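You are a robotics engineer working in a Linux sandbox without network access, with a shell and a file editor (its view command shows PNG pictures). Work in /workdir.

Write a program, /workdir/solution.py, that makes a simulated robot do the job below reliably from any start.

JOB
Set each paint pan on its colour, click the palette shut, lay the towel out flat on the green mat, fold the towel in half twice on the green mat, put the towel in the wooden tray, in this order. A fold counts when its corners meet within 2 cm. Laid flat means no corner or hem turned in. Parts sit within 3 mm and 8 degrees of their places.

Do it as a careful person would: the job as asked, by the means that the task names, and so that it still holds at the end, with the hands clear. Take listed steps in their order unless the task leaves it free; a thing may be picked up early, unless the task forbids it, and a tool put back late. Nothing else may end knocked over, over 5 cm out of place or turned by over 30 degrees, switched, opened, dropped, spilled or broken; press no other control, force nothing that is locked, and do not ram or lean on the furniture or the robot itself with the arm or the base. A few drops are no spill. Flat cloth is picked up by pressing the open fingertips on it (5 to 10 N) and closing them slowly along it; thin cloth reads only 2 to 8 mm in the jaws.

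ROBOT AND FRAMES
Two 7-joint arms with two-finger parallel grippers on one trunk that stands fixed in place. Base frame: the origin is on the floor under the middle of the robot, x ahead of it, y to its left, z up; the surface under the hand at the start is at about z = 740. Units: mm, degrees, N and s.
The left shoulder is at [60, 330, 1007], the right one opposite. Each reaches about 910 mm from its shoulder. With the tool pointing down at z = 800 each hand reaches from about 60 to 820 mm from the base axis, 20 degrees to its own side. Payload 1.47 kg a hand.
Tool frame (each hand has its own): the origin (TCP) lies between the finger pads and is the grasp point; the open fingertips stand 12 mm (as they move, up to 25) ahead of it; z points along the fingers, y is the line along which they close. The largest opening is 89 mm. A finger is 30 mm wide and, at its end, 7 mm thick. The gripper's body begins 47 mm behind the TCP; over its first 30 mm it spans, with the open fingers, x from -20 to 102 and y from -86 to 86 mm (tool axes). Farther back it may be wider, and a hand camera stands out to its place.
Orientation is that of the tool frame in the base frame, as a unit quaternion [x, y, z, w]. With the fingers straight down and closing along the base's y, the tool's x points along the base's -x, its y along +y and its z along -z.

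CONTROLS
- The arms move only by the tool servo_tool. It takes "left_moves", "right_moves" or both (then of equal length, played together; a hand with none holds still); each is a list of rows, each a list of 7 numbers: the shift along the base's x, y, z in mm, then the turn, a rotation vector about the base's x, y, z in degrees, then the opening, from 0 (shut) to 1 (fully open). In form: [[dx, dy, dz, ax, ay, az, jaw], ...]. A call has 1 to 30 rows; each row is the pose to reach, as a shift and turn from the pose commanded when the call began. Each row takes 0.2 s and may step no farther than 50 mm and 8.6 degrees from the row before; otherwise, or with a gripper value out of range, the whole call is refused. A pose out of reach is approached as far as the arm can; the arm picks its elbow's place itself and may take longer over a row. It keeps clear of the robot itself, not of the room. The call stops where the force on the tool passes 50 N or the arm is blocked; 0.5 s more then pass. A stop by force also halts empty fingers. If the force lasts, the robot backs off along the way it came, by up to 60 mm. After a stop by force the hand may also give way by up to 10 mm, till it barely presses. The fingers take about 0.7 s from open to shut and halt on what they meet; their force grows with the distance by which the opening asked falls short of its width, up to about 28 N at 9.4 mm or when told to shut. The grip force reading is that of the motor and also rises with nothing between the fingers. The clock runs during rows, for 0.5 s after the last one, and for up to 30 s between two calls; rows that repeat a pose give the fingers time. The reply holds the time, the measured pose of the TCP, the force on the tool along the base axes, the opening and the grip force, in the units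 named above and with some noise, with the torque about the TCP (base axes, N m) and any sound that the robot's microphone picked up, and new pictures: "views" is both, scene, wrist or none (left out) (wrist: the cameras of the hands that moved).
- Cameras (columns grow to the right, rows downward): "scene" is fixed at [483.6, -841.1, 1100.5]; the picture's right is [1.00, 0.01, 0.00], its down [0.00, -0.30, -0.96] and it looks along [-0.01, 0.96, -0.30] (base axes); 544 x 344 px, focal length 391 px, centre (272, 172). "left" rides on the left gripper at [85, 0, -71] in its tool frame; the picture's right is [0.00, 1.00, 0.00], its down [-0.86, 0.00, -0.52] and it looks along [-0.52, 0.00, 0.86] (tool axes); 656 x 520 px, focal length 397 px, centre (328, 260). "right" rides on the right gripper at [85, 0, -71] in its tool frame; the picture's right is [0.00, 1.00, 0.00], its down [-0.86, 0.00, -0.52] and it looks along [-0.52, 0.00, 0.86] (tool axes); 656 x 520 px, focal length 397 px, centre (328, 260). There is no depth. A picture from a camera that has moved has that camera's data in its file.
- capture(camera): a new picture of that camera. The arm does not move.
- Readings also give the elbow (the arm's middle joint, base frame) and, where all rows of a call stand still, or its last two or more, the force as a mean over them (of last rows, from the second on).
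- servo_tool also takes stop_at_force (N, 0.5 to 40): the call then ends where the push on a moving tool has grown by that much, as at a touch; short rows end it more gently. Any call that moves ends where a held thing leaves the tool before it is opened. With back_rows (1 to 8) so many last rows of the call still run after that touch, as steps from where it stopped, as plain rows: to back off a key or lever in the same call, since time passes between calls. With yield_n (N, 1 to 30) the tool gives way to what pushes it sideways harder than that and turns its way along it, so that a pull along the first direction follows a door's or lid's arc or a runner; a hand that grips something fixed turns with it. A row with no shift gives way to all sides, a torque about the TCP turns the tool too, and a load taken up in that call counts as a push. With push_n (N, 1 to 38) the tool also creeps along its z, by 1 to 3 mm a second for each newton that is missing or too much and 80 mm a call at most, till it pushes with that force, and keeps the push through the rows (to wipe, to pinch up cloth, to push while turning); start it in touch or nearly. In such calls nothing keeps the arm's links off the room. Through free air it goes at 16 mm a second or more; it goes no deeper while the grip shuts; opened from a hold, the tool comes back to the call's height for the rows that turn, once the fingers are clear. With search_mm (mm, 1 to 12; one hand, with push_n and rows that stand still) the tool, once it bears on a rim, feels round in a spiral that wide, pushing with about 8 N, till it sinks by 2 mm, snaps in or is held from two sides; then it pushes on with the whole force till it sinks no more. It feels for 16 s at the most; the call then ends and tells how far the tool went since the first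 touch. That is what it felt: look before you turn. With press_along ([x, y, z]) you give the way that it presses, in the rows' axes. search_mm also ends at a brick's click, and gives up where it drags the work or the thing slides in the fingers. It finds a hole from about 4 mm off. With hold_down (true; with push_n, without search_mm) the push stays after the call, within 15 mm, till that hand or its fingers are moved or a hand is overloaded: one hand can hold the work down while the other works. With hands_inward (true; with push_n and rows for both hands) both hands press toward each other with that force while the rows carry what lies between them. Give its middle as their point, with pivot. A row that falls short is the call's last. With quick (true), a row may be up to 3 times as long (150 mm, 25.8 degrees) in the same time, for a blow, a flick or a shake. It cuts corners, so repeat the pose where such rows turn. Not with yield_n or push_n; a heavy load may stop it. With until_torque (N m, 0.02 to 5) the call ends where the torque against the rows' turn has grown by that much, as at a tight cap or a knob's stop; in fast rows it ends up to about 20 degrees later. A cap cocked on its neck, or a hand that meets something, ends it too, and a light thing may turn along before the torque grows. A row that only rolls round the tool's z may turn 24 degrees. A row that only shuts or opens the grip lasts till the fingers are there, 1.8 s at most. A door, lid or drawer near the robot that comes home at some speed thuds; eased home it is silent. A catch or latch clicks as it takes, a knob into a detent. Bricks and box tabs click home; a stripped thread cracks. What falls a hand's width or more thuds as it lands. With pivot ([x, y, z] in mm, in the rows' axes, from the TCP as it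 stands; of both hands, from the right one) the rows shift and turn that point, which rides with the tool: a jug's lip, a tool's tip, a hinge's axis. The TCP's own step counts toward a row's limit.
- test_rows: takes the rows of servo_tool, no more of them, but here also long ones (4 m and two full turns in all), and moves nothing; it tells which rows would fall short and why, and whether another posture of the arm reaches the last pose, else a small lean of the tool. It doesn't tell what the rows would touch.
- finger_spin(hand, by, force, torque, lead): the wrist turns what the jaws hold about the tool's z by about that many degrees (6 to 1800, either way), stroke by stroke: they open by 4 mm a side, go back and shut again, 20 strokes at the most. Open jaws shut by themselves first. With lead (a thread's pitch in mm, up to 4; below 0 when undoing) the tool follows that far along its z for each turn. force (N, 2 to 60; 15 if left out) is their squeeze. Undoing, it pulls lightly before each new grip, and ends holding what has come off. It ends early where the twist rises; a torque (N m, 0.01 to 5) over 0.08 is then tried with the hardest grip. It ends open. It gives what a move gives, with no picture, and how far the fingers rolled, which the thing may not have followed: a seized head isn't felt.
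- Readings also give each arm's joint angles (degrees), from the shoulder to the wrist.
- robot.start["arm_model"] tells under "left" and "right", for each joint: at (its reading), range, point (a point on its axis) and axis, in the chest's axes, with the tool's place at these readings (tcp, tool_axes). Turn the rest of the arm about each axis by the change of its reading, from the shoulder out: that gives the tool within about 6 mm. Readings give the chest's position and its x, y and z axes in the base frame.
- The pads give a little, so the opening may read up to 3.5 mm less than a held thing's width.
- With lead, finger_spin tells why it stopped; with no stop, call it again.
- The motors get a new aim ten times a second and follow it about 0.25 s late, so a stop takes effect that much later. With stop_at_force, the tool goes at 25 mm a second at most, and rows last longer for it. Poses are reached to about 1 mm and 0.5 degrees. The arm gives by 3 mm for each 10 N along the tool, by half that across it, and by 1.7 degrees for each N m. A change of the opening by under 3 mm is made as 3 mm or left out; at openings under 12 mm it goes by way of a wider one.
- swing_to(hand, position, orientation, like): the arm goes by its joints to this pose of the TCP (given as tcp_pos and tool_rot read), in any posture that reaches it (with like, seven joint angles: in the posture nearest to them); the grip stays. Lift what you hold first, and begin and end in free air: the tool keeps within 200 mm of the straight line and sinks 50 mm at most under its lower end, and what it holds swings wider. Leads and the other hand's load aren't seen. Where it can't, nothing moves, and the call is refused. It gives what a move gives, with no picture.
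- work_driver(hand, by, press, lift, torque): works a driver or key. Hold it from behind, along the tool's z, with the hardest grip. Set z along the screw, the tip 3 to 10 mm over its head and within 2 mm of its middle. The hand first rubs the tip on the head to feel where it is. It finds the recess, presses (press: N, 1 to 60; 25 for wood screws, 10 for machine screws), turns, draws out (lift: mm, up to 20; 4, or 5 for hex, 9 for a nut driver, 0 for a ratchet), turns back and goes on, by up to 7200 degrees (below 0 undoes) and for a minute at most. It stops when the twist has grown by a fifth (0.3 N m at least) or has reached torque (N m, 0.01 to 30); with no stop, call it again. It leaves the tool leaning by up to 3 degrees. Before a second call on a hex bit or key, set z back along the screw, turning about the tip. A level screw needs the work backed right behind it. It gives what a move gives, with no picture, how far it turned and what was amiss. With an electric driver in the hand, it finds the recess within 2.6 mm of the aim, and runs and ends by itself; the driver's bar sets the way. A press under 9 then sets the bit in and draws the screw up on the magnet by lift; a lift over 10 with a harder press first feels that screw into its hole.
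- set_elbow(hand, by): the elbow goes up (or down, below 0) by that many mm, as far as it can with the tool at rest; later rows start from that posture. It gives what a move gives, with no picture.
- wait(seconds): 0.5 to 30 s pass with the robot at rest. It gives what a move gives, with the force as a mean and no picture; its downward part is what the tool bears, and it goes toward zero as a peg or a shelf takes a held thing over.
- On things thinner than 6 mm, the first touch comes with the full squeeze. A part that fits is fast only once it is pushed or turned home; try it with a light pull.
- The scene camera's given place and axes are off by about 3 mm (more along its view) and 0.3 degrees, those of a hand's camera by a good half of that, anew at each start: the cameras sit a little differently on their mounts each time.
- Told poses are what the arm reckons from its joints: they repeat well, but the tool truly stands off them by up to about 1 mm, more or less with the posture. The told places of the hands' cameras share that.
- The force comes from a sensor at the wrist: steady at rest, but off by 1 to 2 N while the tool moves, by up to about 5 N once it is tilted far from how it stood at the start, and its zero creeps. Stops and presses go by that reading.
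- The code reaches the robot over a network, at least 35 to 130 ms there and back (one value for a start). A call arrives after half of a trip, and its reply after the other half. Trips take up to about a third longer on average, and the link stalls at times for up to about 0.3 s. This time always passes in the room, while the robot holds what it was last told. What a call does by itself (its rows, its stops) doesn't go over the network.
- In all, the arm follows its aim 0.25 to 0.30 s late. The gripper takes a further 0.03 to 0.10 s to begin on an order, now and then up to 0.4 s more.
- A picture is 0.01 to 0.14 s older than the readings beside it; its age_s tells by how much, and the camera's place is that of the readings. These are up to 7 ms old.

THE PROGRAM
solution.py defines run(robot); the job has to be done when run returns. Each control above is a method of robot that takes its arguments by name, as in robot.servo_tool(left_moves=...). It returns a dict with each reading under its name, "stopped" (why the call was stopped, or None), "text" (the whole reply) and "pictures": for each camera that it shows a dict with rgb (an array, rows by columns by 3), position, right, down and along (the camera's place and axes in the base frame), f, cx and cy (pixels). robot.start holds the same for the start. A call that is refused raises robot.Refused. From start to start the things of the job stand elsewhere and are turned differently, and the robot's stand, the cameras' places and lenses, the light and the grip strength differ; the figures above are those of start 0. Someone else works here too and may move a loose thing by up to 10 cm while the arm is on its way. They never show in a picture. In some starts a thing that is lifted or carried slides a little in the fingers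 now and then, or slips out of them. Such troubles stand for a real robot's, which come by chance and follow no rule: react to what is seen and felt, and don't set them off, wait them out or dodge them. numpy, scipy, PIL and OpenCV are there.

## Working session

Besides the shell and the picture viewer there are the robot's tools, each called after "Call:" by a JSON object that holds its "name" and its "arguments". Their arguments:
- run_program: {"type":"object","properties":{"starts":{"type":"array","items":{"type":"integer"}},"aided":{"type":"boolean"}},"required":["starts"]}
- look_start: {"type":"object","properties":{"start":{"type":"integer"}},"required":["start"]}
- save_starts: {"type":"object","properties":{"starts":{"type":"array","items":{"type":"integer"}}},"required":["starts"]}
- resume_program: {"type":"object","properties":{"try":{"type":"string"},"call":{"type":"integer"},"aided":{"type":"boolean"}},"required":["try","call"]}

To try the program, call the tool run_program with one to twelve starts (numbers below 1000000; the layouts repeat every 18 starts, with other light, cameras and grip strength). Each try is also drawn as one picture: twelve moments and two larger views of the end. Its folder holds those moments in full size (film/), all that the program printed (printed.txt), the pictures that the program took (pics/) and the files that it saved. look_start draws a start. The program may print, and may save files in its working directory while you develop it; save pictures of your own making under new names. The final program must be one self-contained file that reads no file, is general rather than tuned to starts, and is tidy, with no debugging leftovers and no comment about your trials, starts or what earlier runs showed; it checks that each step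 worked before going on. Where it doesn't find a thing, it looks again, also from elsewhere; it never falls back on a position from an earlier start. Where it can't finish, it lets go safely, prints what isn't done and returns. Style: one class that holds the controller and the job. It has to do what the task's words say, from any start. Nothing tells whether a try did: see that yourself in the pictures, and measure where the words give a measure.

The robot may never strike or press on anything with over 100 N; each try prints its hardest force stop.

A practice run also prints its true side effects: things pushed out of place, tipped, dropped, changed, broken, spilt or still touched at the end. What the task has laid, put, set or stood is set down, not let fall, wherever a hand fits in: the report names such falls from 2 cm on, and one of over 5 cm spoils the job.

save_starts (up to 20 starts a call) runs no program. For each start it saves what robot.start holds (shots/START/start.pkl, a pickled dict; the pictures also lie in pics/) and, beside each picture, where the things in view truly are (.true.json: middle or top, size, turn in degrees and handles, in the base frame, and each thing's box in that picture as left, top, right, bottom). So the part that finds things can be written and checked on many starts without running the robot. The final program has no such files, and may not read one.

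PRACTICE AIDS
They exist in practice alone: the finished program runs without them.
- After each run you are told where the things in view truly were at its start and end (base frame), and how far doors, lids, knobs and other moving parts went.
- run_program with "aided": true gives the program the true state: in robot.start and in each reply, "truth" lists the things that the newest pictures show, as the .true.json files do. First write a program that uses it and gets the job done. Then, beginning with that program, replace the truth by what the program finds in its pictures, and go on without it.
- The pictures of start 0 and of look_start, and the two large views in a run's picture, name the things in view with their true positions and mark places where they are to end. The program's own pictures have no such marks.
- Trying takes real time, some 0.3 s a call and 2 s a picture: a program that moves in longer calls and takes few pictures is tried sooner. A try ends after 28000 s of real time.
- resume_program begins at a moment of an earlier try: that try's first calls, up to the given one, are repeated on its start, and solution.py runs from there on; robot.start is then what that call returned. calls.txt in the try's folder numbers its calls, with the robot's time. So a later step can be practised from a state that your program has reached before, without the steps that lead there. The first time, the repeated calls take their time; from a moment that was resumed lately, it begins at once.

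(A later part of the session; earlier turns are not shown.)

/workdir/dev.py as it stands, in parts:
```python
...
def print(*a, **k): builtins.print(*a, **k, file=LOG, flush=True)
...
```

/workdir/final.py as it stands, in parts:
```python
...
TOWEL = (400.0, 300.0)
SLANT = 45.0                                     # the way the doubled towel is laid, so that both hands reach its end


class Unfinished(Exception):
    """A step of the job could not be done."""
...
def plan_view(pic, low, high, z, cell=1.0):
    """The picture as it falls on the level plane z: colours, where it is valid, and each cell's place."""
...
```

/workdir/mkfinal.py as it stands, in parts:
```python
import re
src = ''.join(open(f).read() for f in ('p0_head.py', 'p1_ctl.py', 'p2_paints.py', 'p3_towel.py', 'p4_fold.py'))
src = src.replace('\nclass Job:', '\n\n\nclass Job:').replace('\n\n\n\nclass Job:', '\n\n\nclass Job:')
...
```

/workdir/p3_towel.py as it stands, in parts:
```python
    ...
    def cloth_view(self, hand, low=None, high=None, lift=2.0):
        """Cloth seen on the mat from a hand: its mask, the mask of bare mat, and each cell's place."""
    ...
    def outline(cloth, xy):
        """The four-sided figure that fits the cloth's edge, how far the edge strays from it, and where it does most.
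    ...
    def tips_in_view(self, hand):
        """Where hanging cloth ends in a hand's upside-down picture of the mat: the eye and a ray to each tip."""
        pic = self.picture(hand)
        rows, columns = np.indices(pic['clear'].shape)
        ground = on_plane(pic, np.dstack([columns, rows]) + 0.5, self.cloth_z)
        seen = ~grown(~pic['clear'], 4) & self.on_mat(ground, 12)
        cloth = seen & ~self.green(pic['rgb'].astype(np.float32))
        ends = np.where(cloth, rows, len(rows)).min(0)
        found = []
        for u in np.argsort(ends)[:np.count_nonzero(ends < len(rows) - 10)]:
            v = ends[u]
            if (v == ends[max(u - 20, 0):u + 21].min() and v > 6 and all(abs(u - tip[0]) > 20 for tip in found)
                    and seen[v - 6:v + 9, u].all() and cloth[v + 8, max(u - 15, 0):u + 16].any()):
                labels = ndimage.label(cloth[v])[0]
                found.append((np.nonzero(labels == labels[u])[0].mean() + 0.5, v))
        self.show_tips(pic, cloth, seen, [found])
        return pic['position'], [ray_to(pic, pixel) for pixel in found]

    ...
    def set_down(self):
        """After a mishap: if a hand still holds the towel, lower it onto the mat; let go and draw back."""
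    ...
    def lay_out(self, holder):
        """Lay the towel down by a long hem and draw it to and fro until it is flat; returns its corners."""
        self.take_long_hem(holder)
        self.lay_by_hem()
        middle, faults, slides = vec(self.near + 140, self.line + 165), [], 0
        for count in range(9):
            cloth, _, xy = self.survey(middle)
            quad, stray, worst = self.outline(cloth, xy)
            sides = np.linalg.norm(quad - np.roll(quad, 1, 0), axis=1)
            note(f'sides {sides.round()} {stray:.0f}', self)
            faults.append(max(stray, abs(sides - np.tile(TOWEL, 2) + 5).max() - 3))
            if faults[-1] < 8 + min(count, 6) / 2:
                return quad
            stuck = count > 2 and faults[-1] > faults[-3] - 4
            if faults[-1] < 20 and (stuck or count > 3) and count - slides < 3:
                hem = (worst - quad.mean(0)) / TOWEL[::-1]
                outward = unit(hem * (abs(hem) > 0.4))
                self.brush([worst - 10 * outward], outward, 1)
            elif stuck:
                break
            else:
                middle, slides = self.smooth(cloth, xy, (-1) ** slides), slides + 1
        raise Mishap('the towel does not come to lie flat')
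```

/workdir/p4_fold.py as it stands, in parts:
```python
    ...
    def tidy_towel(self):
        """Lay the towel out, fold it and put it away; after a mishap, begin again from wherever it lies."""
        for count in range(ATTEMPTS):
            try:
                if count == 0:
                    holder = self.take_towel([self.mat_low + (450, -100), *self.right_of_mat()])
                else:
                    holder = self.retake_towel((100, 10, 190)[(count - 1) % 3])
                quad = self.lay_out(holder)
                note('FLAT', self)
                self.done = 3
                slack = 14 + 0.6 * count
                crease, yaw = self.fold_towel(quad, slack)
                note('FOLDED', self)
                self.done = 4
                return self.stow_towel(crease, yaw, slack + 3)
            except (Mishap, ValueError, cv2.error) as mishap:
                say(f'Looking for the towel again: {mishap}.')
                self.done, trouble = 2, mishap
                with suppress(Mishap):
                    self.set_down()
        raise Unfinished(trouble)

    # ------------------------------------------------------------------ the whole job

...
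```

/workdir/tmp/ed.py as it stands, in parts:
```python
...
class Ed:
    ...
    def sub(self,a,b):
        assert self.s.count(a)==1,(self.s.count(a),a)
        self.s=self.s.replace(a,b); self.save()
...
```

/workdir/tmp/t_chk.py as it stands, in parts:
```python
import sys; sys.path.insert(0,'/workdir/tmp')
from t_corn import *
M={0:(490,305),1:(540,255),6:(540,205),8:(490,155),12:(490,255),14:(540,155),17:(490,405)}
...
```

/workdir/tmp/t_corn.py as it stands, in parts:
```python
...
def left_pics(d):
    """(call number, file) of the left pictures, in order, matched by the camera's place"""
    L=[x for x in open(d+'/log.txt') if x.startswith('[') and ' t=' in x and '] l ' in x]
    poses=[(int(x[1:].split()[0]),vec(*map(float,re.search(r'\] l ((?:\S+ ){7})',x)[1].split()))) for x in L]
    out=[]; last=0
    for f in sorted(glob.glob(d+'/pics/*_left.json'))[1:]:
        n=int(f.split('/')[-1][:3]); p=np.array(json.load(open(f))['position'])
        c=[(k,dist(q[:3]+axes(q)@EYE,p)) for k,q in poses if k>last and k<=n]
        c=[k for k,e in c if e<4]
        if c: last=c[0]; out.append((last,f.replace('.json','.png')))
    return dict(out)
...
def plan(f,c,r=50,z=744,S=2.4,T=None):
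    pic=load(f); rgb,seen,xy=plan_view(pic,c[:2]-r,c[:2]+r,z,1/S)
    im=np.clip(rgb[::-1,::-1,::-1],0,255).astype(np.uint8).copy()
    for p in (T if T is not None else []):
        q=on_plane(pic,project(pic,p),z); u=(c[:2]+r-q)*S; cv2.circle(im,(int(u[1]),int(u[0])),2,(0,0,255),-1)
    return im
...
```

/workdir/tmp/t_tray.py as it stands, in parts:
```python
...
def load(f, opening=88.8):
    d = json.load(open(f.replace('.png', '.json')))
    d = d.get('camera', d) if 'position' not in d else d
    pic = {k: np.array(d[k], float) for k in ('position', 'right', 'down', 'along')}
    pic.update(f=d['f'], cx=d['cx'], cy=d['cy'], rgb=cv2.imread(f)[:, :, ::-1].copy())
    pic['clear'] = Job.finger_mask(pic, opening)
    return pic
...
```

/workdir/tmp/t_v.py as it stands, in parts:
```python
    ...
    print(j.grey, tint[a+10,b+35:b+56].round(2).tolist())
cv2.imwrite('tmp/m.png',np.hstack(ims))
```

Call:
{"name": "run_program", "arguments": {"starts": [215,203,206,199,210,225]}}

```text
start 215: the program ran to its end; ended at 381 s after 185 calls; force stops 1, the hardest at 50 N; side effects: none; picture: runs/099_start215/film.png
truly, at the start (base frame, mm): pocket palette middle [465.0, -10.0, 745.0], turned -90.0 degrees; paint pan middle [554.0, 90.0, 747.0], turned 70.0 degrees; paint pan middle [619.0, 84.0, 747.0], turned -86.0 degrees; paint pan middle [592.0, -210.0, 747.0], turned -66.0 degrees; paint pan middle [634.0, -33.0, 747.0], turned 32.0 degrees; paint pan middle [531.0, 22.0, 747.0], turned 47.0 degrees; paint pan middle [610.0, 27.0, 747.0], turned -96.0 degrees; paint pan middle [581.0, -72.0, 747.0], turned -79.0 degrees; palette lid middle [562.0, -146.0, 750.0], turned 2.0 degrees; towel middle [758.0, 4.0, 759.0], its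 own corners [[744.0, 9.0, 741.0], [821.0, -92.0, 742.0], [775.0, -38.0, 787.0], [681.0, 112.0, 743.0]], 26% lying open; green mat top [490.0, 405.0, 742.0], turned 90.0 degrees; cloth tray top [318.0, -50.0, 745.0], turned -90.0 degrees; wooden tray middle [318.0, -50.0, 752.0], turned -90.0 degrees
truly, at the end (base frame, mm): pocket palette middle [466.0, -9.0, 745.0], turned -90.0 degrees; palette lid middle [466.0, -9.0, 755.0], turned 90.0 degrees; towel middle [318.0, -47.0, 749.0], its own corners [[262.0, 51.0, 749.0], [249.0, 48.0, 748.0], [249.0, 47.0, 746.0], [254.0, 44.0, 764.0]], 26% lying open; green mat top [490.0, 405.0, 742.0], turned 90.0 degrees; cloth tray top [318.0, -50.0, 745.0], turned -90.0 degrees; wooden tray middle [318.0, -50.0, 752.0], turned -90.0 degrees; folded t-shirt middle [510.0, 862.0, 771.0], turned -89.0 degrees; fabric stamp middle [242.0, 765.0, 766.0], turned -76.0 degrees; stamp holder middle [325.0, 865.0, 750.0], turned -90.0 degrees; folded t-shirt middle [518.0, 867.0, 750.0], turned -91.0 degrees; fabric stamp middle [242.0, 830.0, 766.0], turned -83.0 degrees; fabric stamp middle [242.0, 895.0, 766.0], turned -87.0 degrees

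start 203: the program ran to its end; ended at 2699 s after 1089 calls; force stops 0; side effects: none; picture: runs/099_start203/film.png
truly, at the start (base frame, mm): pocket palette middle [465.0, -110.0, 745.0], turned -90.0 degrees; paint pan middle [556.0, -48.0, 747.0], turned -87.0 degrees; paint pan middle [635.0, -132.0, 747.0], turned 30.0 degrees; paint pan middle [527.0, -91.0, 747.0], turned -128.0 degrees; paint pan middle [546.0, -147.0, 747.0], turned -32.0 degrees; paint pan middle [483.0, -249.0, 747.0], turned 70.0 degrees; paint pan middle [591.0, -7.0, 747.0], turned 81.0 degrees; paint pan middle [601.0, -190.0, 747.0], turned 18.0 degrees; palette lid middle [608.0, -281.0, 750.0], turned -7.0 degrees; towel middle [771.0, -118.0, 757.0], its own corners [[772.0, -103.0, 741.0], [857.0, -219.0, 754.0], [770.0, -67.0, 782.0], [685.0, -26.0, 742.0]], 25% lying open; green mat top [490.0, 305.0, 742.0], turned 90.0 degrees; cloth tray top [318.0, -150.0, 745.0], turned -90.0 degrees; wooden tray middle [318.0, -150.0, 752.0], turned -90.0 degrees
truly, at the end (base frame, mm): pocket palette middle [467.0, -110.0, 745.0], turned -90.0 degrees; palette lid middle [467.0, -110.0, 755.0], turned 90.0 degrees; towel middle [574.0, 299.0, 744.0], its own corners [[720.0, 496.0, 749.0], [701.0, 117.0, 743.0], [429.0, 106.0, 751.0], [427.0, 497.0, 745.0]], 100% lying open; green mat top [490.0, 305.0, 742.0], turned 90.0 degrees; cloth tray top [318.0, -150.0, 745.0], turned -90.0 degrees; wooden tray middle [318.0, -150.0, 752.0], turned -90.0 degrees; folded t-shirt middle [509.0, 762.0, 771.0], turned -89.0 degrees; fabric stamp middle [242.0, 665.0, 766.0], turned -76.0 degrees; stamp holder middle [325.0, 765.0, 750.0], turned -90.0 degrees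; folded t-shirt middle [518.0, 767.0, 750.0], turned -91.0 degrees; fabric stamp middle [242.0, 730.0, 766.0], turned -83.0 degrees; fabric stamp middle [242.0, 795.0, 766.0], turned -87.0 degrees
Looking for the pans again: the fingers do not hold it.
Looking for the pans again: the fingers do not hold it.
Looking for the towel again: the towel does not come to lie flat.
Looking for the towel again: the towel does not come to lie flat.
Looking for the towel again: no long hem was found.
Looking for the towel again: no long hem was found.
Looking for the towel again: the towel does not come to lie flat.
Looking for the towel again: no long hem was found.
Looking for the towel again: the towel does not come to lie flat.
Looking for the towel again: the towel does not come to lie flat.
Stopped: the towel does not come to lie flat. Not done: lay the towel out flat; fold it twice; put it in the tray.

start 206: the program ran to its end; ended at 599 s after 321 calls; force stops 0; side effects: none; picture: runs/099_start206/film.png
truly, at the start (base frame, mm): pocket palette middle [465.0, -260.0, 745.0], turned -90.0 degrees; paint pan middle [522.0, -208.0, 747.0], turned -89.0 degrees; paint pan middle [529.0, -255.0, 747.0], turned 24.0 degrees; paint pan middle [636.0, -307.0, 747.0], turned -73.0 degrees; paint pan middle [706.0, -352.0, 747.0], turned 116.0 degrees; paint pan middle [577.0, -216.0, 747.0], turned 101.0 degrees; paint pan middle [600.0, -167.0, 747.0], turned -162.0 degrees; paint pan middle [585.0, -324.0, 747.0], turned -102.0 degrees; palette lid middle [568.0, -400.0, 750.0], turned 0.0 degrees; towel middle [759.0, -222.0, 757.0], its own corners [[765.0, -195.0, 741.0], [840.0, -308.0, 742.0], [755.0, -219.0, 781.0], [662.0, -131.0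, 743.0]], 26% lying open; green mat top [490.0, 155.0, 742.0], turned 90.0 degrees; cloth tray top [318.0, -300.0, 745.0], turned -90.0 degrees; wooden tray middle [318.0, -300.0, 752.0], turned -90.0 degrees
truly, at the end (base frame, mm): pocket palette middle [464.0, -255.0, 745.0], turned -88.0 degrees; palette lid middle [464.0, -255.0, 756.0], turned 91.0 degrees; towel middle [312.0, -295.0, 749.0], its own corners [[243.0, -203.0, 754.0], [244.0, -200.0, 747.0], [242.0, -201.0, 746.0], [241.0, -201.0, 756.0]], 26% lying open; green mat top [490.0, 155.0, 742.0], turned 90.0 degrees; cloth tray top [318.0, -300.0, 745.0], turned -90.0 degrees; folded t-shirt middle [509.0, 612.0, 771.0], turned -89.0 degrees; wooden tray middle [318.0, -300.0, 752.0], turned -90.0 degrees; folded t-shirt middle [518.0, 617.0, 750.0], turned -91.0 degrees; stamp holder middle [325.0, 615.0, 750.0], turned -90.0 degrees; fabric stamp middle [242.0, 515.0, 766.0], turned -76.0 degrees; fabric stamp middle [242.0, 580.0, 766.0], turned -83.0 degrees; fabric stamp middle [242.0, 645.0, 766.0], turned -87.0 degrees; fabric stamp middle [242.0, 710.0, 766.0], turned -99.0 degrees
Looking for the pans again: it does not go in.
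Looking for the pans again: it does not go in.
Looking for the pans again: the fingers do not hold it.
Looking for the pans again: it does not go in.

start 199: the program ran to its end; ended at 372 s after 171 calls; force stops 0; side effects: none; picture: runs/099_start199/film.png
truly, at the start (base frame, mm): pocket palette middle [517.0, -116.0, 747.0], turned -96.0 degrees; paint pan middle [602.0, -154.0, 747.0], turned -149.0 degrees; paint pan middle [668.0, -65.0, 747.0], turned -131.0 degrees; paint pan middle [720.0, -211.0, 747.0], turned -93.0 degrees; paint pan middle [567.0, -265.0, 747.0], turned -78.0 degrees; paint pan middle [587.0, -88.0, 747.0], turned -101.0 degrees; paint pan middle [641.0, -228.0, 747.0], turned -9.0 degrees; paint pan middle [656.0, -133.0, 747.0], turned -54.0 degrees; palette lid middle [591.0, -335.0, 750.0], turned 2.0 degrees; towel middle [826.0, -130.0, 758.0], its own corners [[838.0, -93.0, 751.0], [905.0, -207.0, 741.0], [840.0, -149.0, 783.0], [743.0, -10.0, 743.0]], 27% lying open; green mat top [540.0, 255.0, 742.0], turned 90.0 degrees; cloth tray top [368.0, -200.0, 745.0], turned -90.0 degrees; wooden tray middle [368.0, -200.0, 752.0], turned -90.0 degrees
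truly, at the end (base frame, mm): pocket palette middle [517.0, -115.0, 747.0], turned -95.0 degrees; palette lid middle [517.0, -116.0, 756.0], turned 85.0 degrees; towel middle [365.0, -196.0, 749.0], its own corners [[298.0, -101.0, 750.0], [296.0, -103.0, 748.0], [296.0, -106.0, 746.0], [292.0, -107.0, 750.0]], 26% lying open; green mat top [540.0, 255.0, 742.0], turned 90.0 degrees; cloth tray top [368.0, -200.0, 745.0], turned -90.0 degrees; wooden tray middle [368.0, -200.0, 752.0], turned -90.0 degrees; fabric stamp middle [292.0, 615.0, 766.0], turned -76.0 degrees; fabric stamp middle [292.0, 680.0, 766.0], turned -83.0 degrees; stamp holder middle [375.0, 715.0, 750.0], turned -90.0 degrees; folded t-shirt middle [559.0, 712.0, 771.0], turned -89.0 degrees; fabric stamp middle [292.0, 745.0, 766.0], turned -87.0 degrees; folded t-shirt middle [568.0, 717.0, 750.0], turned -91.0 degrees

start 210: the program ran to its end; ended at 810 s after 340 calls; force stops 0; side effects: none; picture: runs/099_start210/film.png
truly, at the start (base frame, mm): pocket palette middle [468.0, -165.0, 745.0], turned -86.0 degrees; paint pan middle [543.0, -113.0, 747.0], turned -75.0 degrees; paint pan middle [489.0, -292.0, 747.0], turned -176.0 degrees; paint pan middle [541.0, -227.0, 747.0], turned -44.0 degrees; paint pan middle [626.0, -175.0, 747.0], turned 6.0 degrees; paint pan middle [558.0, -167.0, 747.0], turned -96.0 degrees; paint pan middle [535.0, -64.0, 747.0], turned -10.0 degrees; paint pan middle [606.0, -223.0, 747.0], turned -58.0 degrees; palette lid middle [647.0, -331.0, 750.0], turned 13.0 degrees; towel middle [754.0, -169.0, 758.0], its own corners [[761.0, -118.0, 754.0], [821.0, -266.0, 741.0], [757.0, -197.0, 772.0], [662.0, -58.0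, 741.0]], 26% lying open; green mat top [490.0, 255.0, 742.0], turned 90.0 degrees; cloth tray top [318.0, -200.0, 745.0], turned -90.0 degrees; wooden tray middle [318.0, -200.0, 752.0], turned -90.0 degrees
truly, at the end (base frame, mm): pocket palette middle [471.0, -166.0, 745.0], turned -86.0 degrees; palette lid middle [471.0, -166.0, 756.0], turned 94.0 degrees; towel middle [312.0, -196.0, 749.0], its own corners [[243.0, -104.0, 759.0], [245.0, -101.0, 747.0], [244.0, -99.0, 749.0], [250.0, -101.0, 753.0]], 26% lying open; green mat top [490.0, 255.0, 742.0], turned 90.0 degrees; cloth tray top [318.0, -200.0, 745.0], turned -90.0 degrees; wooden tray middle [318.0, -200.0, 752.0], turned -90.0 degrees; folded t-shirt middle [509.0, 712.0, 771.0], turned -89.0 degrees; fabric stamp middle [242.0, 615.0, 766.0], turned -76.0 degrees; stamp holder middle [325.0, 715.0, 750.0], turned -90.0 degrees; folded t-shirt middle [518.0, 717.0, 750.0], turned -91.0 degrees; fabric stamp middle [242.0, 680.0, 766.0], turned -83.0 degrees
Looking for the towel again: the towel does not come to lie flat.
Looking for the towel again: the towel does not come to lie flat.

start 225: the program ran to its end; ended at 522 s after 254 calls; force stops 0; side effects: none; picture: runs/099_start225/film.png
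truly, at the start (base frame, mm): pocket palette middle [465.0, -210.0, 745.0], turned -90.0 degrees; paint pan middle [532.0, -112.0, 747.0], turned -57.0 degrees; paint pan middle [636.0, -240.0, 747.0], turned -93.0 degrees; paint pan middle [441.0, -409.0, 747.0], turned 96.0 degrees; paint pan middle [547.0, -268.0, 747.0], turned 108.0 degrees; paint pan middle [701.0, -304.0, 747.0], turned 119.0 degrees; paint pan middle [537.0, -196.0, 747.0], turned 89.0 degrees; paint pan middle [612.0, -152.0, 747.0], turned -101.0 degrees; palette lid middle [535.0, -360.0, 750.0], turned 0.0 degrees; towel middle [780.0, -256.0, 757.0], its own corners [[777.0, -229.0, 743.0], [839.0, -364.0, 746.0], [762.0, -291.0, 763.0], [701.0, -154.0, 742.0]], 26% lying open; green mat top [490.0, 205.0, 742.0], turned 90.0 degrees; cloth tray top [318.0, -250.0, 745.0], turned -90.0 degrees; wooden tray middle [318.0, -250.0, 752.0], turned -90.0 degrees
truly, at the end (base frame, mm): pocket palette middle [466.0, -208.0, 745.0], turned -90.0 degrees; palette lid middle [466.0, -208.0, 755.0], turned 90.0 degrees; towel middle [314.0, -242.0, 749.0], its own corners [[241.0, -148.0, 756.0], [244.0, -150.0, 750.0], [245.0, -152.0, 752.0], [244.0, -145.0, 756.0]], 26% lying open; green mat top [490.0, 205.0, 742.0], turned 90.0 degrees; cloth tray top [318.0, -250.0, 745.0], turned -90.0 degrees; wooden tray middle [318.0, -250.0, 752.0], turned -90.0 degrees; folded t-shirt middle [509.0, 662.0, 771.0], turned -89.0 degrees; fabric stamp middle [242.0, 565.0, 766.0], turned -76.0 degrees; stamp holder middle [325.0, 665.0, 750.0], turned -90.0 degrees; folded t-shirt middle [518.0, 667.0, 750.0], turned -91.0 degrees; fabric stamp middle [242.0, 630.0, 766.0], turned -83.0 degrees
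```

```bash
cd /workdir; cat > tmp/t_flat.py <<'E'
import sys; sys.path.insert(0,'/workdir/tmp')
from t_chk import *
d='runs/'+sys.argv[1]; j=job(*M[int(d.split('start')[1])%18]); ims=[]
for f in sorted(glob.glob(d+'/pics/*_left.json'),key=lambda f:int(f.split('/')[-1].split('_')[0])):
    p=json.load(open(f))['position']
    if abs(p[2]-1232)>12: continue
    pic=load(f.replace('.json','.png'),48); j.picture=lambda h:pic
    cloth,bare,xy=j.cloth_view('left'); n=f.split('/')[-1].split('_')[0]
    try:
        quad,stray,worst=j.outline(cloth,xy); sides=np.linalg.norm(quad-np.roll(quad,1,0),axis=1)
        t=f"{n} {sides.round().astype(int).tolist()} s{stray:.0f} f{max(stray, abs(sides - np.tile(TOWEL, 2) + 5).max() - 3):.0f}"
    except Mishap as e: t=f'{n} closed'
    print(t)
    rgb,_,_=plan_view(pic,j.mat_low+(60,20),j.mat_high-(0,40),744,2.4)
    im=np.clip(rgb[::-1,::-1,::-1],0,255).astype(np.uint8).copy(); cv2.putText(im,n+' '+t.split()[-1],(2,12),0,0.45,(0,255,255),1); ims.append(im)
while len(ims)%8: ims.append(0*ims[0])
cv2.imwrite('tmp/m.png',np.vstack([np.hstack(ims[k:k+8]) for k in range(0,len(ims),8)]))
E
python3 tmp/t_flat.py 099_start203 | paste - - -
```

```text
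305 [389, 217, 396, 246] s24 f75	308 [394, 296, 397, 293] s22 f22	312 [396, 295, 395, 296] s18 f18
315 [394, 296, 399, 296] s18 f18	317 [394, 295, 398, 296] s11 f11	320 [393, 296, 399, 296] s12 f12
322 [394, 295, 398, 297] s12 f12	327 [393, 259, 399, 261] s11 f33	473 [357, 262, 398, 286] s32 f35
477 [387, 294, 392, 283] s19 f19	480 [390, 295, 396, 290] s20 f20	483 [392, 293, 396, 291] s19 f19
485 [393, 293, 396, 291] s16 f16	487 [392, 293, 397, 291] s17 f17	489 [393, 292, 396, 291] s16 f16
495 [390, 258, 395, 253] s16 f39	637 closed	778 closed
846 [386, 222, 392, 279] s25 f70	850 [394, 293, 389, 286] s13 f13	853 [394, 291, 393, 291] s13 f13
856 [393, 294, 394, 291] s13 f13	858 [394, 295, 394, 290] s14 f14	861 [394, 294, 394, 291] s14 f14
863 [393, 293, 393, 293] s16 f16	868 [393, 253, 393, 253] s19 f39	1019 closed
1033 [198, 388, 181, 387] s41 f211	1072 [332, 259, 405, 273] s32 f60	1076 [386, 293, 391, 286] s23 f23
1079 [384, 291, 394, 294] s18 f18	1082 [390, 290, 396, 292] s18 f18	1084 [390, 290, 396, 292] s20 f20
1089 [389, 258, 396, 251] s4 f41	1141 [391, 247, 391, 235] s30 f57	1144 [391, 288, 395, 293] s17 f17
1147 [390, 294, 394, 294] s16 f16	1150 [392, 291, 397, 294] s15 f15	1152 [394, 290, 396, 294] s14 f14
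1154 [392, 291, 397, 294] s15 f15	1156 [392, 290, 397, 294] s15 f15	
```

View /workdir/tmp/m.png

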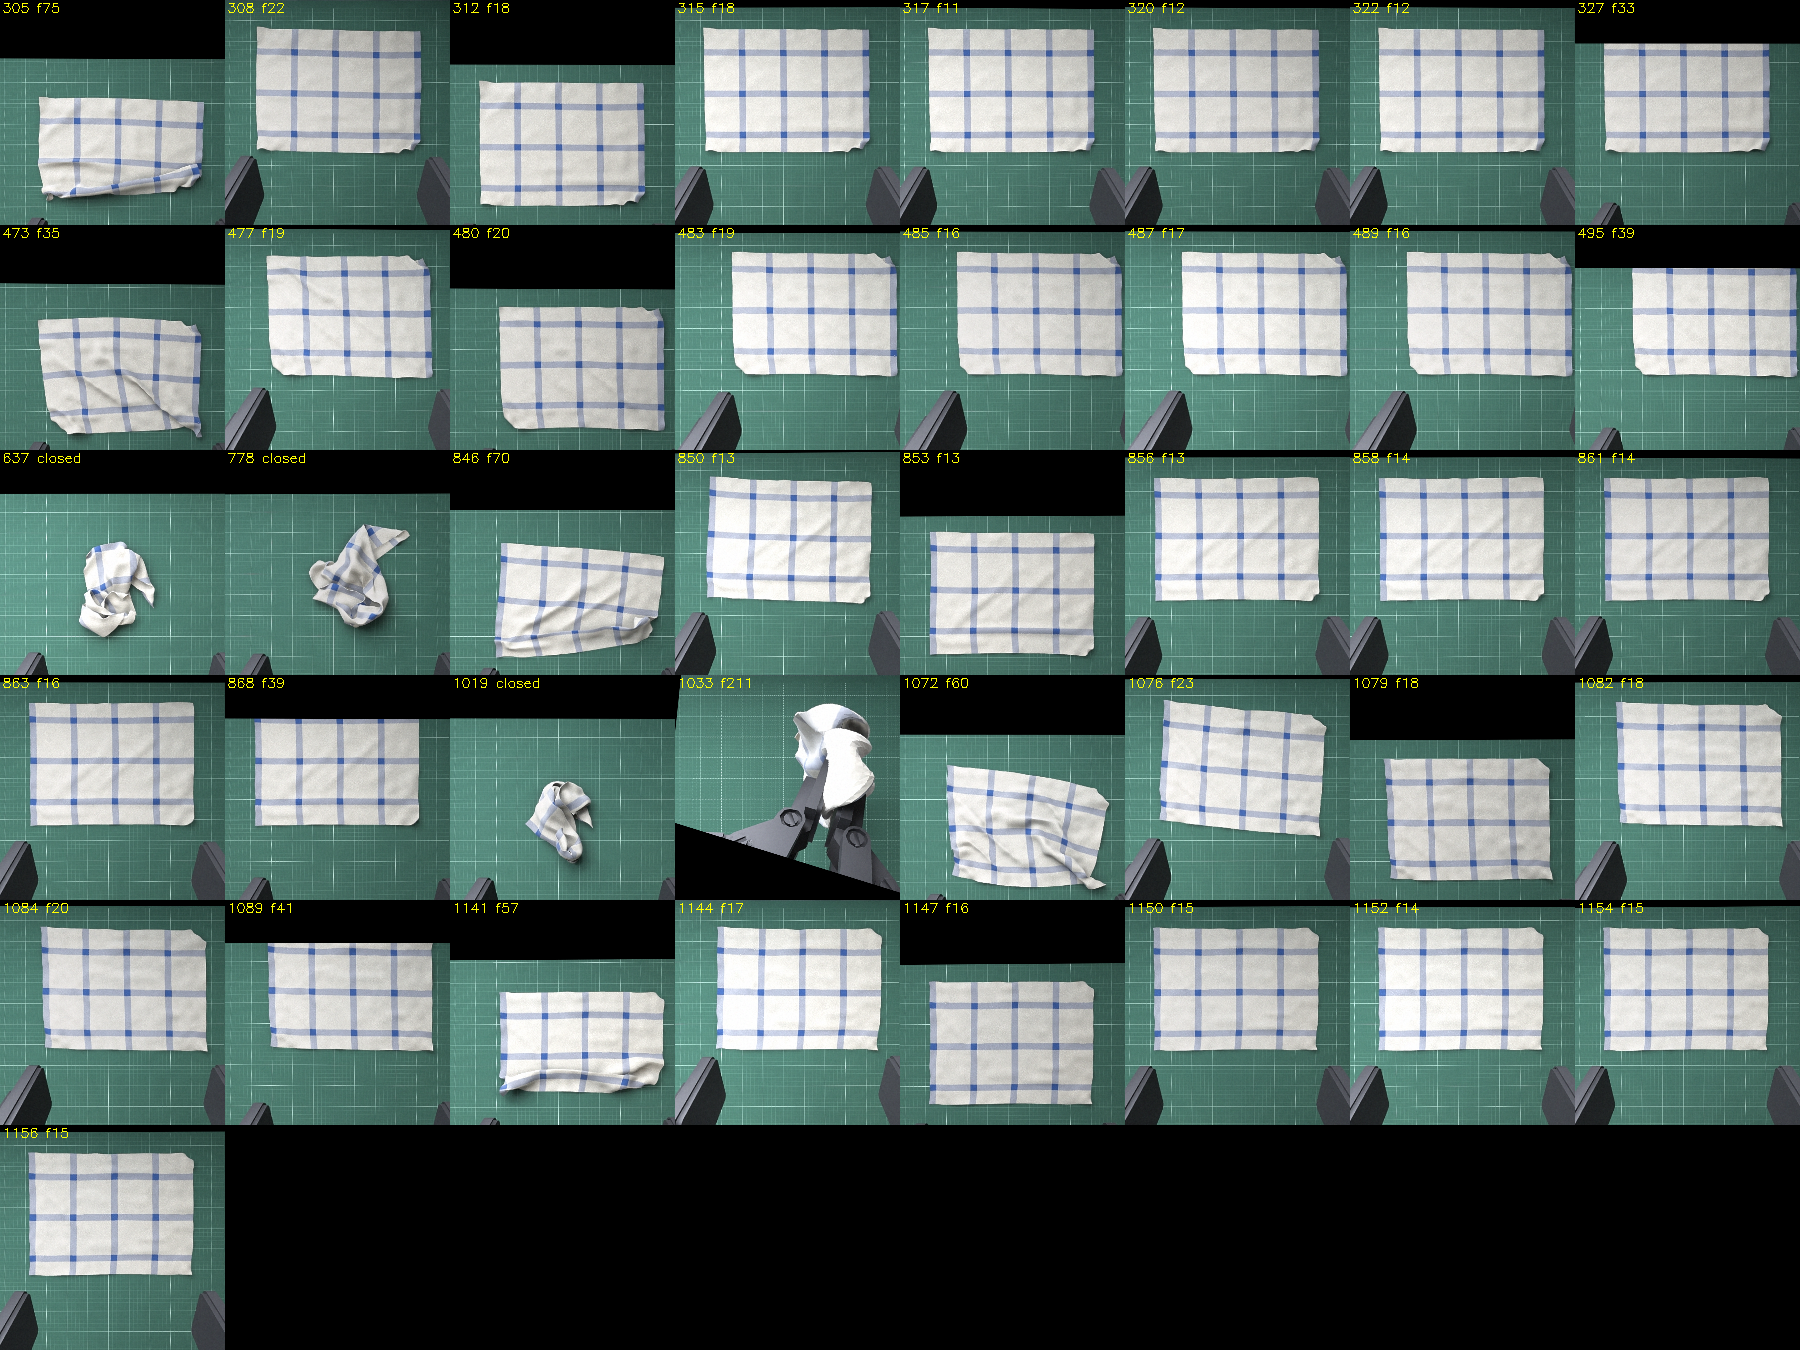

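```bash
cd /workdir && for r in 210 215 206 199 225; do echo $r; python3 tmp/t_flat.py 099_start$r | paste - - - -; done; cat > tmp/t_zoom.py <<'E'
import sys; sys.path.insert(0,'/workdir/tmp')
from t_chk import *
ims=[]
for r in ('203','210'):
  d='runs/099_start'+r; j=job(*M[int(r)%18])
  for f in sorted(glob.glob(d+'/pics/*_left.json'),key=lambda f:int(f.split('/')[-1].split('_')[0])):
    n=f.split('/')[-1].split('_')[0]
    if abs(json.load(open(f))['position'][2]-1232)>12 or (r=='203' and n not in '305 308 315 317 322 477 489 850 858 863 1084 1156'.split()): continue
    pic=load(f.replace('.json','.png'),48); j.picture=lambda h:pic
    cloth,bare,xy=j.cloth_view('left')
    try: quad,stray,worst=j.outline(cloth,xy)
    except Mishap: continue
    if worst is None: continue
    im=plan(f.replace('.json','.png'),worst,70,744,1.5); cv2.putText(im,f'{r}:{n} s{stray:.0f}',(2,12),0,0.45,(0,255,255),1); ims.append(im[:210,:210])
while len(ims)%8: ims.append(0*ims[0])
cv2.imwrite('tmp/m.png',np.vstack([np.hstack(ims[k:k+8]) for k in range(0,len(ims),8)]))
E
python3 tmp/t_zoom.py
```

```text
210
186 [373, 279, 400, 202] s19 f90	189 [390, 303, 398, 204] s23 f88	193 [395, 304, 399, 188] s21 f104	197 [399, 303, 399, 200] s22 f92
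202 [396, 258, 398, 174] s19 f118	287 [264, 376, 264, 376] s99 f128	290 [283, 175, 348, 256] s92 f117	294 [288, 339, 288, 339] s99 f104
297 [259, 183, 411, 283] s115 f133	302 [291, 224, 296, 253] s99 f101	355 [334, 279, 403, 212] s27 f80	360 [388, 285, 384, 296] s30 f30
364 [390, 294, 395, 292] s9 f9	367 [392, 292, 397, 295] s8 f8	385 closed	
215
190 [391, 243, 395, 232] s12 f60	193 [397, 292, 397, 297] s23 f23	212 closed	
206
340 [383, 258, 394, 232] s14 f60	344 [390, 286, 396, 295] s17 f17	361 closed	
199
177 [382, 257, 401, 304] s20 f35	181 [393, 288, 398, 299] s6 f6	200 closed	
225
269 [382, 265, 399, 278] s9 f27	274 [391, 292, 400, 294] s9 f9	292 closed	
```

View /workdir/tmp/m.png

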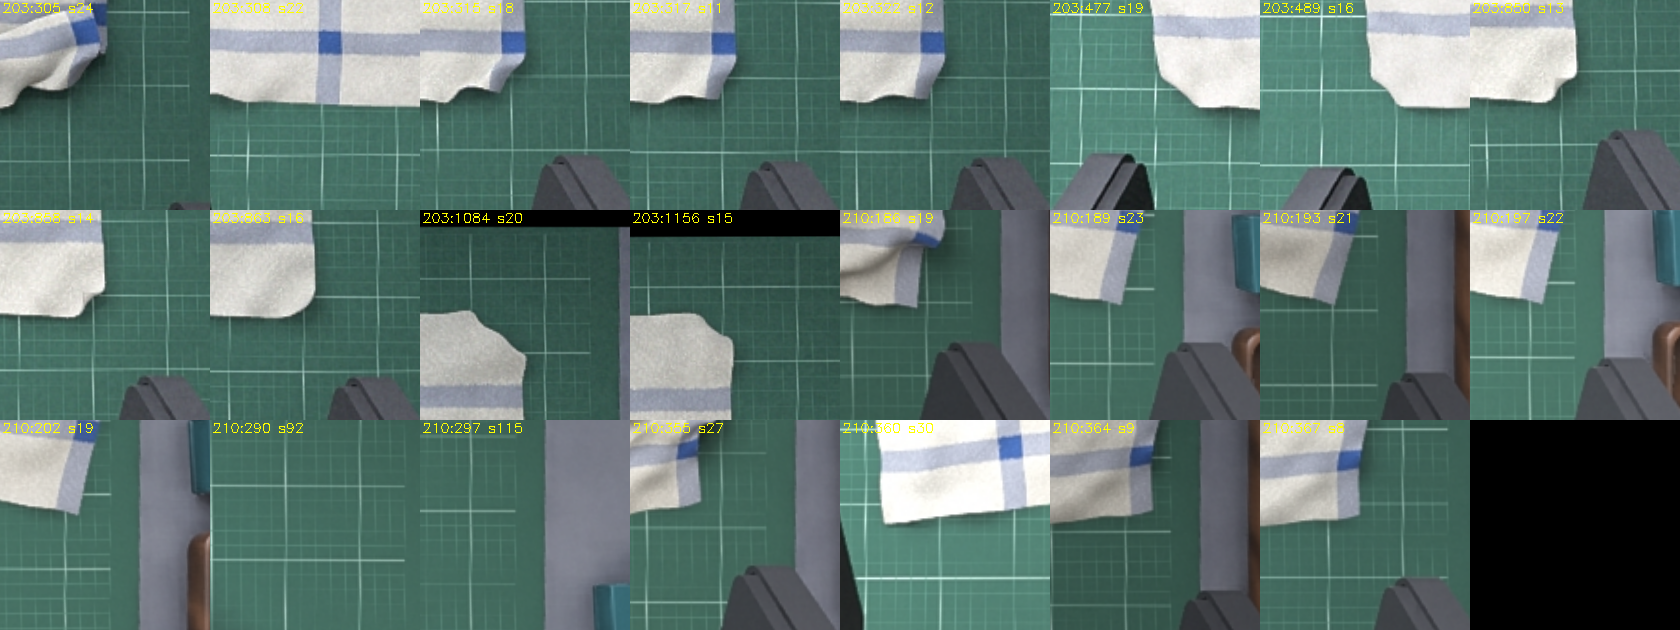

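```bash
cd /workdir && python3 - <<'E'
import sys; sys.path.insert(0,'tmp')
from ed import Ed
e=Ed('p3_towel.py')
e.sub("if faults[-1] < 8 + min(count, 6) / 2:","if faults[-1] < (8 + count / 2 if count < 5 else 12.7):")
e.sub('''        """Lay the towel down by a long hem and draw it to and fro until it is flat; returns its corners."""
''','''        """Lay the towel down by a long hem and draw it to and fro until it is flat; returns its corners.

        An edge that stays a little wavy after it has been brushed passes; a corner that is turned in does not.
        """
''')
e=Ed('p4_fold.py')
e.sub("""                    self.set_down()
        raise Unfinished(trouble)""","""                    self.set_down()
                if self.state['clock'] > PATIENCE:
                    break
        raise Unfinished(trouble)""")
e=Ed('p0_head.py')
e.sub("""reach its end
""","""reach its end
PATIENCE = 1100.0                                # the time after which the towel is not taken up anew
""")
E
python3 mkfinal.py && diff final.py solution.py; cp final.py solution.py; grep -n -i 'stop\|force' runs/099_start215/calls.txt | head -5; grep -n "'clock'" dev.py | head -2
```

```text
1588 lines; []
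26d25
< PATIENCE = 1100.0                                # the time after which the towel is not taken up anew
1316,1319c1315
<         """Lay the towel down by a long hem and draw it to and fro until it is flat; returns its corners.
< 
<         An edge that stays a little wavy after it has been brushed passes; a corner that is turned in does not.
<         """
---
>         """Lay the towel down by a long hem and draw it to and fro until it is flat; returns its corners."""
1328c1324
<             if faults[-1] < (8 + count / 2 if count < 5 else 12.7):
---
>             if faults[-1] < 8 + min(count, 6) / 2:
1570,1571d1565
<                 if self.state['clock'] > PATIENCE:
<                     break
19:    t = time.time(); c0 = self.state['clock']
26:    notes = [l[:70] for l in r['text'].split('\n') if not l.startswith(('left_', 'right_', 'chest', 'clock', 'left joints', 'right joints'))]
```

Call:
{"name": "run_program", "arguments": {"starts": [308,312,316,320]}}

```text
start 308: the program ran to its end; ended at 355 s after 189 calls; force stops 0; side effects: none; picture: runs/100_start308/film.png
truly, at the start (base frame, mm): pocket palette middle [465.0, -110.0, 745.0], turned -90.0 degrees; paint pan middle [548.0, -9.0, 749.0], turned 131.0 degrees; paint pan middle [558.0, -68.0, 747.0], turned -116.0 degrees; paint pan middle [569.0, -197.0, 747.0], turned -134.0 degrees; paint pan middle [393.0, -322.0, 747.0], turned -129.0 degrees; paint pan middle [621.0, -6.0, 749.0], turned 137.0 degrees; paint pan middle [557.0, -113.0, 747.0], turned -86.0 degrees; paint pan middle [465.0, -228.0, 747.0], turned 90.0 degrees; palette lid middle [653.0, -283.0, 750.0], turned 6.0 degrees; towel middle [775.0, -122.0, 758.0], its own corners [[772.0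, -90.0, 741.0], [834.0, -218.0, 742.0], [784.0, -135.0, 779.0], [722.0, 3.0, 742.0]], 25% lying open; green mat top [490.0, 305.0, 742.0], turned 90.0 degrees; cloth tray top [318.0, -150.0, 745.0], turned -90.0 degrees; wooden tray middle [318.0, -150.0, 752.0], turned -90.0 degrees
truly, at the end (base frame, mm): pocket palette middle [465.0, -110.0, 745.0], turned -90.0 degrees; paint pan middle [548.0, -9.0, 749.0], turned 131.0 degrees; paint pan middle [558.0, -68.0, 747.0], turned -116.0 degrees; paint pan middle [536.0, -262.0, 747.0], turned -133.0 degrees; paint pan middle [393.0, -322.0, 747.0], turned -129.0 degrees; paint pan middle [621.0, -6.0, 749.0], turned 137.0 degrees; paint pan middle [557.0, -113.0, 747.0], turned -86.0 degrees; paint pan middle [465.0, -228.0, 747.0], turned 90.0 degrees; palette lid middle [654.0, -280.0, 750.0], turned 4.0 degrees; towel middle [775.0, -122.0, 758.0], its own corners [[772.0, -90.0, 741.0], [834.0, -218.0, 742.0], [784.0, -135.0, 779.0], [722.0, 3.0, 742.0]], 25% lying open; green mat top [490.0, 305.0, 742.0], turned 90.0 degrees; cloth tray top [318.0, -150.0, 745.0], turned -90.0 degrees; wooden tray middle [318.0, -150.0, 752.0], turned -90.0 degrees; folded t-shirt middle [510.0, 762.0, 771.0], turned -89.0 degrees; fabric stamp middle [242.0, 665.0, 766.0], turned -76.0 degrees; stamp holder middle [325.0, 765.0, 750.0], turned -90.0 degrees
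Looking for the pans again: the fingers do not hold it.
Looking for the pans again: something is in the way of the fingers.
Looking for the pans again: something is in the way of the fingers.
Looking for the pans again: something is in the way of the fingers.
Looking for the pans again: something is in the way of the fingers.
Looking for the pans again: something is in the way of the fingers.
Looking for the pans again: something is in the way of the fingers.
Looking for the pans again: something is in the way of the fingers.
Looking for the pans again: something is in the way of the fingers.
Looking for the pans again: something is in the way of the fingers.
Looking for the pans again: something is in the way of the fingers.
Looking for the pans again: something is in the way of the fingers.
Looking for the pans again: something is in the way of the fingers.
Looking for the pans again: something is in the way of the fingers.
Stopped: not every pan is in its well. Not done: set each pan on its colour; click the palette shut; lay the towel out flat; fold it twice; put it in the tray.

start 312: the program ran to its end; ended at 412 s after 190 calls; force stops 0; side effects: none; picture: runs/100_start312/film.png
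truly, at the start (base frame, mm): pocket palette middle [519.0, -203.0, 745.0], turned -94.0 degrees; paint pan middle [681.0, -112.0, 747.0], turned -98.0 degrees; paint pan middle [676.0, -174.0, 747.0], turned -177.0 degrees; paint pan middle [582.0, -236.0, 747.0], turned -87.0 degrees; paint pan middle [595.0, -278.0, 747.0], turned -79.0 degrees; paint pan middle [698.0, -385.0, 747.0], turned 176.0 degrees; paint pan middle [659.0, -255.0, 747.0], turned -102.0 degrees; paint pan middle [587.0, -129.0, 747.0], turned 77.0 degrees; palette lid middle [576.0, -362.0, 750.0], turned -6.0 degrees; towel middle [833.0, -211.0, 757.0], its own corners [[824.0, -201.0, 741.0], [899.0, -305.0, 741.0], [858.0, -235.0, 783.0], [747.0, -96.0, 741.0]], 25% lying open; green mat top [540.0, 205.0, 742.0], turned 90.0 degrees; cloth tray top [368.0, -250.0, 745.0], turned -90.0 degrees; wooden tray middle [368.0, -250.0, 752.0], turned -90.0 degrees
truly, at the end (base frame, mm): pocket palette middle [520.0, -203.0, 745.0], turned -94.0 degrees; palette lid middle [520.0, -203.0, 755.0], turned 86.0 degrees; towel middle [365.0, -247.0, 748.0], its own corners [[292.0, -154.0, 749.0], [298.0, -150.0, 746.0], [297.0, -152.0, 747.0], [294.0, -152.0, 749.0]], 26% lying open; green mat top [540.0, 205.0, 742.0], turned 90.0 degrees; cloth tray top [368.0, -250.0, 745.0], turned -90.0 degrees; wooden tray middle [368.0, -250.0, 752.0], turned -90.0 degrees; fabric stamp middle [292.0, 565.0, 766.0], turned -76.0 degrees; fabric stamp middle [292.0, 630.0, 766.0], turned -83.0 degrees; stamp holder middle [375.0, 665.0, 750.0], turned -90.0 degrees; folded t-shirt middle [560.0, 662.0, 771.0], turned -89.0 degrees; folded t-shirt middle [568.0, 667.0, 750.0], turned -91.0 degrees

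start 316: the program ran to its end; ended at 486 s after 224 calls; force stops 0; side effects: none; picture: runs/100_start316/film.png
truly, at the start (base frame, mm): pocket palette middle [465.0, -210.0, 745.0], turned -90.0 degrees; paint pan middle [563.0, -108.0, 749.0], turned 154.0 degrees; paint pan middle [625.0, -112.0, 747.0], turned 13.0 degrees; paint pan middle [493.0, -413.0, 747.0], turned -92.0 degrees; paint pan middle [555.0, -191.0, 747.0], turned 72.0 degrees; paint pan middle [614.0, -197.0, 747.0], turned 82.0 degrees; paint pan middle [585.0, -272.0, 747.0], turned -108.0 degrees; paint pan middle [529.0, -259.0, 747.0], turned 124.0 degrees; palette lid middle [537.0, -348.0, 750.0], turned -1.0 degrees; towel middle [777.0, -199.0, 759.0], its own corners [[773.0, -164.0, 749.0], [836.0, -301.0, 741.0], [783.0, -225.0, 776.0], [680.0, -96.0, 741.0]], 25% lying open; green mat top [490.0, 205.0, 742.0], turned 90.0 degrees; cloth tray top [318.0, -250.0, 745.0], turned -90.0 degrees; wooden tray middle [318.0, -250.0, 752.0], turned -90.0 degrees
truly, at the end (base frame, mm): pocket palette middle [467.0, -209.0, 745.0], turned -90.0 degrees; palette lid middle [468.0, -209.0, 756.0], turned 90.0 degrees; towel middle [318.0, -249.0, 749.0], its own corners [[251.0, -153.0, 759.0], [248.0, -156.0, 746.0], [249.0, -160.0, 748.0], [252.0, -153.0, 746.0]], 25% lying open; green mat top [490.0, 205.0, 742.0], turned 90.0 degrees; cloth tray top [318.0, -250.0, 745.0], turned -90.0 degrees; wooden tray middle [318.0, -250.0, 752.0], turned -90.0 degrees; folded t-shirt middle [510.0, 662.0, 771.0], turned -89.0 degrees; fabric stamp middle [242.0, 565.0, 766.0], turned -76.0 degrees; stamp holder middle [325.0, 665.0, 750.0], turned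 -90.0 degrees; folded t-shirt middle [518.0, 667.0, 750.0], turned -91.0 degrees; fabric stamp middle [242.0, 630.0, 766.0], turned -83.0 degrees; fabric stamp middle [242.0, 695.0, 766.0], turned -87.0 degrees

start 320: the program ran to its end; ended at 396 s after 180 calls; force stops 0; side effects: none; picture: runs/100_start320/film.png
truly, at the start (base frame, mm): pocket palette middle [518.0, -255.0, 745.0], turned -90.0 degrees; paint pan middle [538.0, -437.0, 747.0], turned -94.0 degrees; paint pan middle [679.0, -160.0, 747.0], turned -93.0 degrees; paint pan middle [651.0, -273.0, 747.0], turned 43.0 degrees; paint pan middle [595.0, -305.0, 747.0], turned -64.0 degrees; paint pan middle [597.0, -245.0, 747.0], turned -77.0 degrees; paint pan middle [629.0, -179.0, 747.0], turned -51.0 degrees; paint pan middle [639.0, -361.0, 747.0], turned 148.0 degrees; palette lid middle [676.0, -438.0, 750.0], turned -176.0 degrees; towel middle [804.0, -269.0, 758.0], its own corners [[811.0, -219.0, 754.0], [871.0, -366.0, 741.0], [807.0, -297.0, 772.0], [712.0, -159.0, 741.0]], 26% lying open; green mat top [540.0, 155.0, 742.0], turned 90.0 degrees; cloth tray top [368.0, -300.0, 745.0], turned -90.0 degrees; wooden tray middle [368.0, -300.0, 752.0], turned -90.0 degrees
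truly, at the end (base frame, mm): pocket palette middle [521.0, -257.0, 745.0], turned -90.0 degrees; palette lid middle [521.0, -256.0, 756.0], turned -90.0 degrees; towel middle [365.0, -293.0, 749.0], its own corners [[300.0, -200.0, 749.0], [293.0, -199.0, 748.0], [294.0, -200.0, 746.0], [292.0, -201.0, 751.0]], 26% lying open; green mat top [540.0, 155.0, 742.0], turned 90.0 degrees; cloth tray top [368.0, -300.0, 745.0], turned -90.0 degrees; fabric stamp middle [292.0, 515.0, 766.0], turned -76.0 degrees; wooden tray middle [368.0, -300.0, 752.0], turned -90.0 degrees; stamp holder middle [375.0, 615.0, 750.0], turned -90.0 degrees; fabric stamp middle [292.0, 580.0, 766.0], turned -83.0 degrees; folded t-shirt middle [560.0, 612.0, 771.0], turned -89.0 degrees; fabric stamp middle [292.0, 645.0, 766.0], turned -87.0 degrees; folded t-shirt middle [568.0, 617.0, 750.0], turned -91.0 degrees
```

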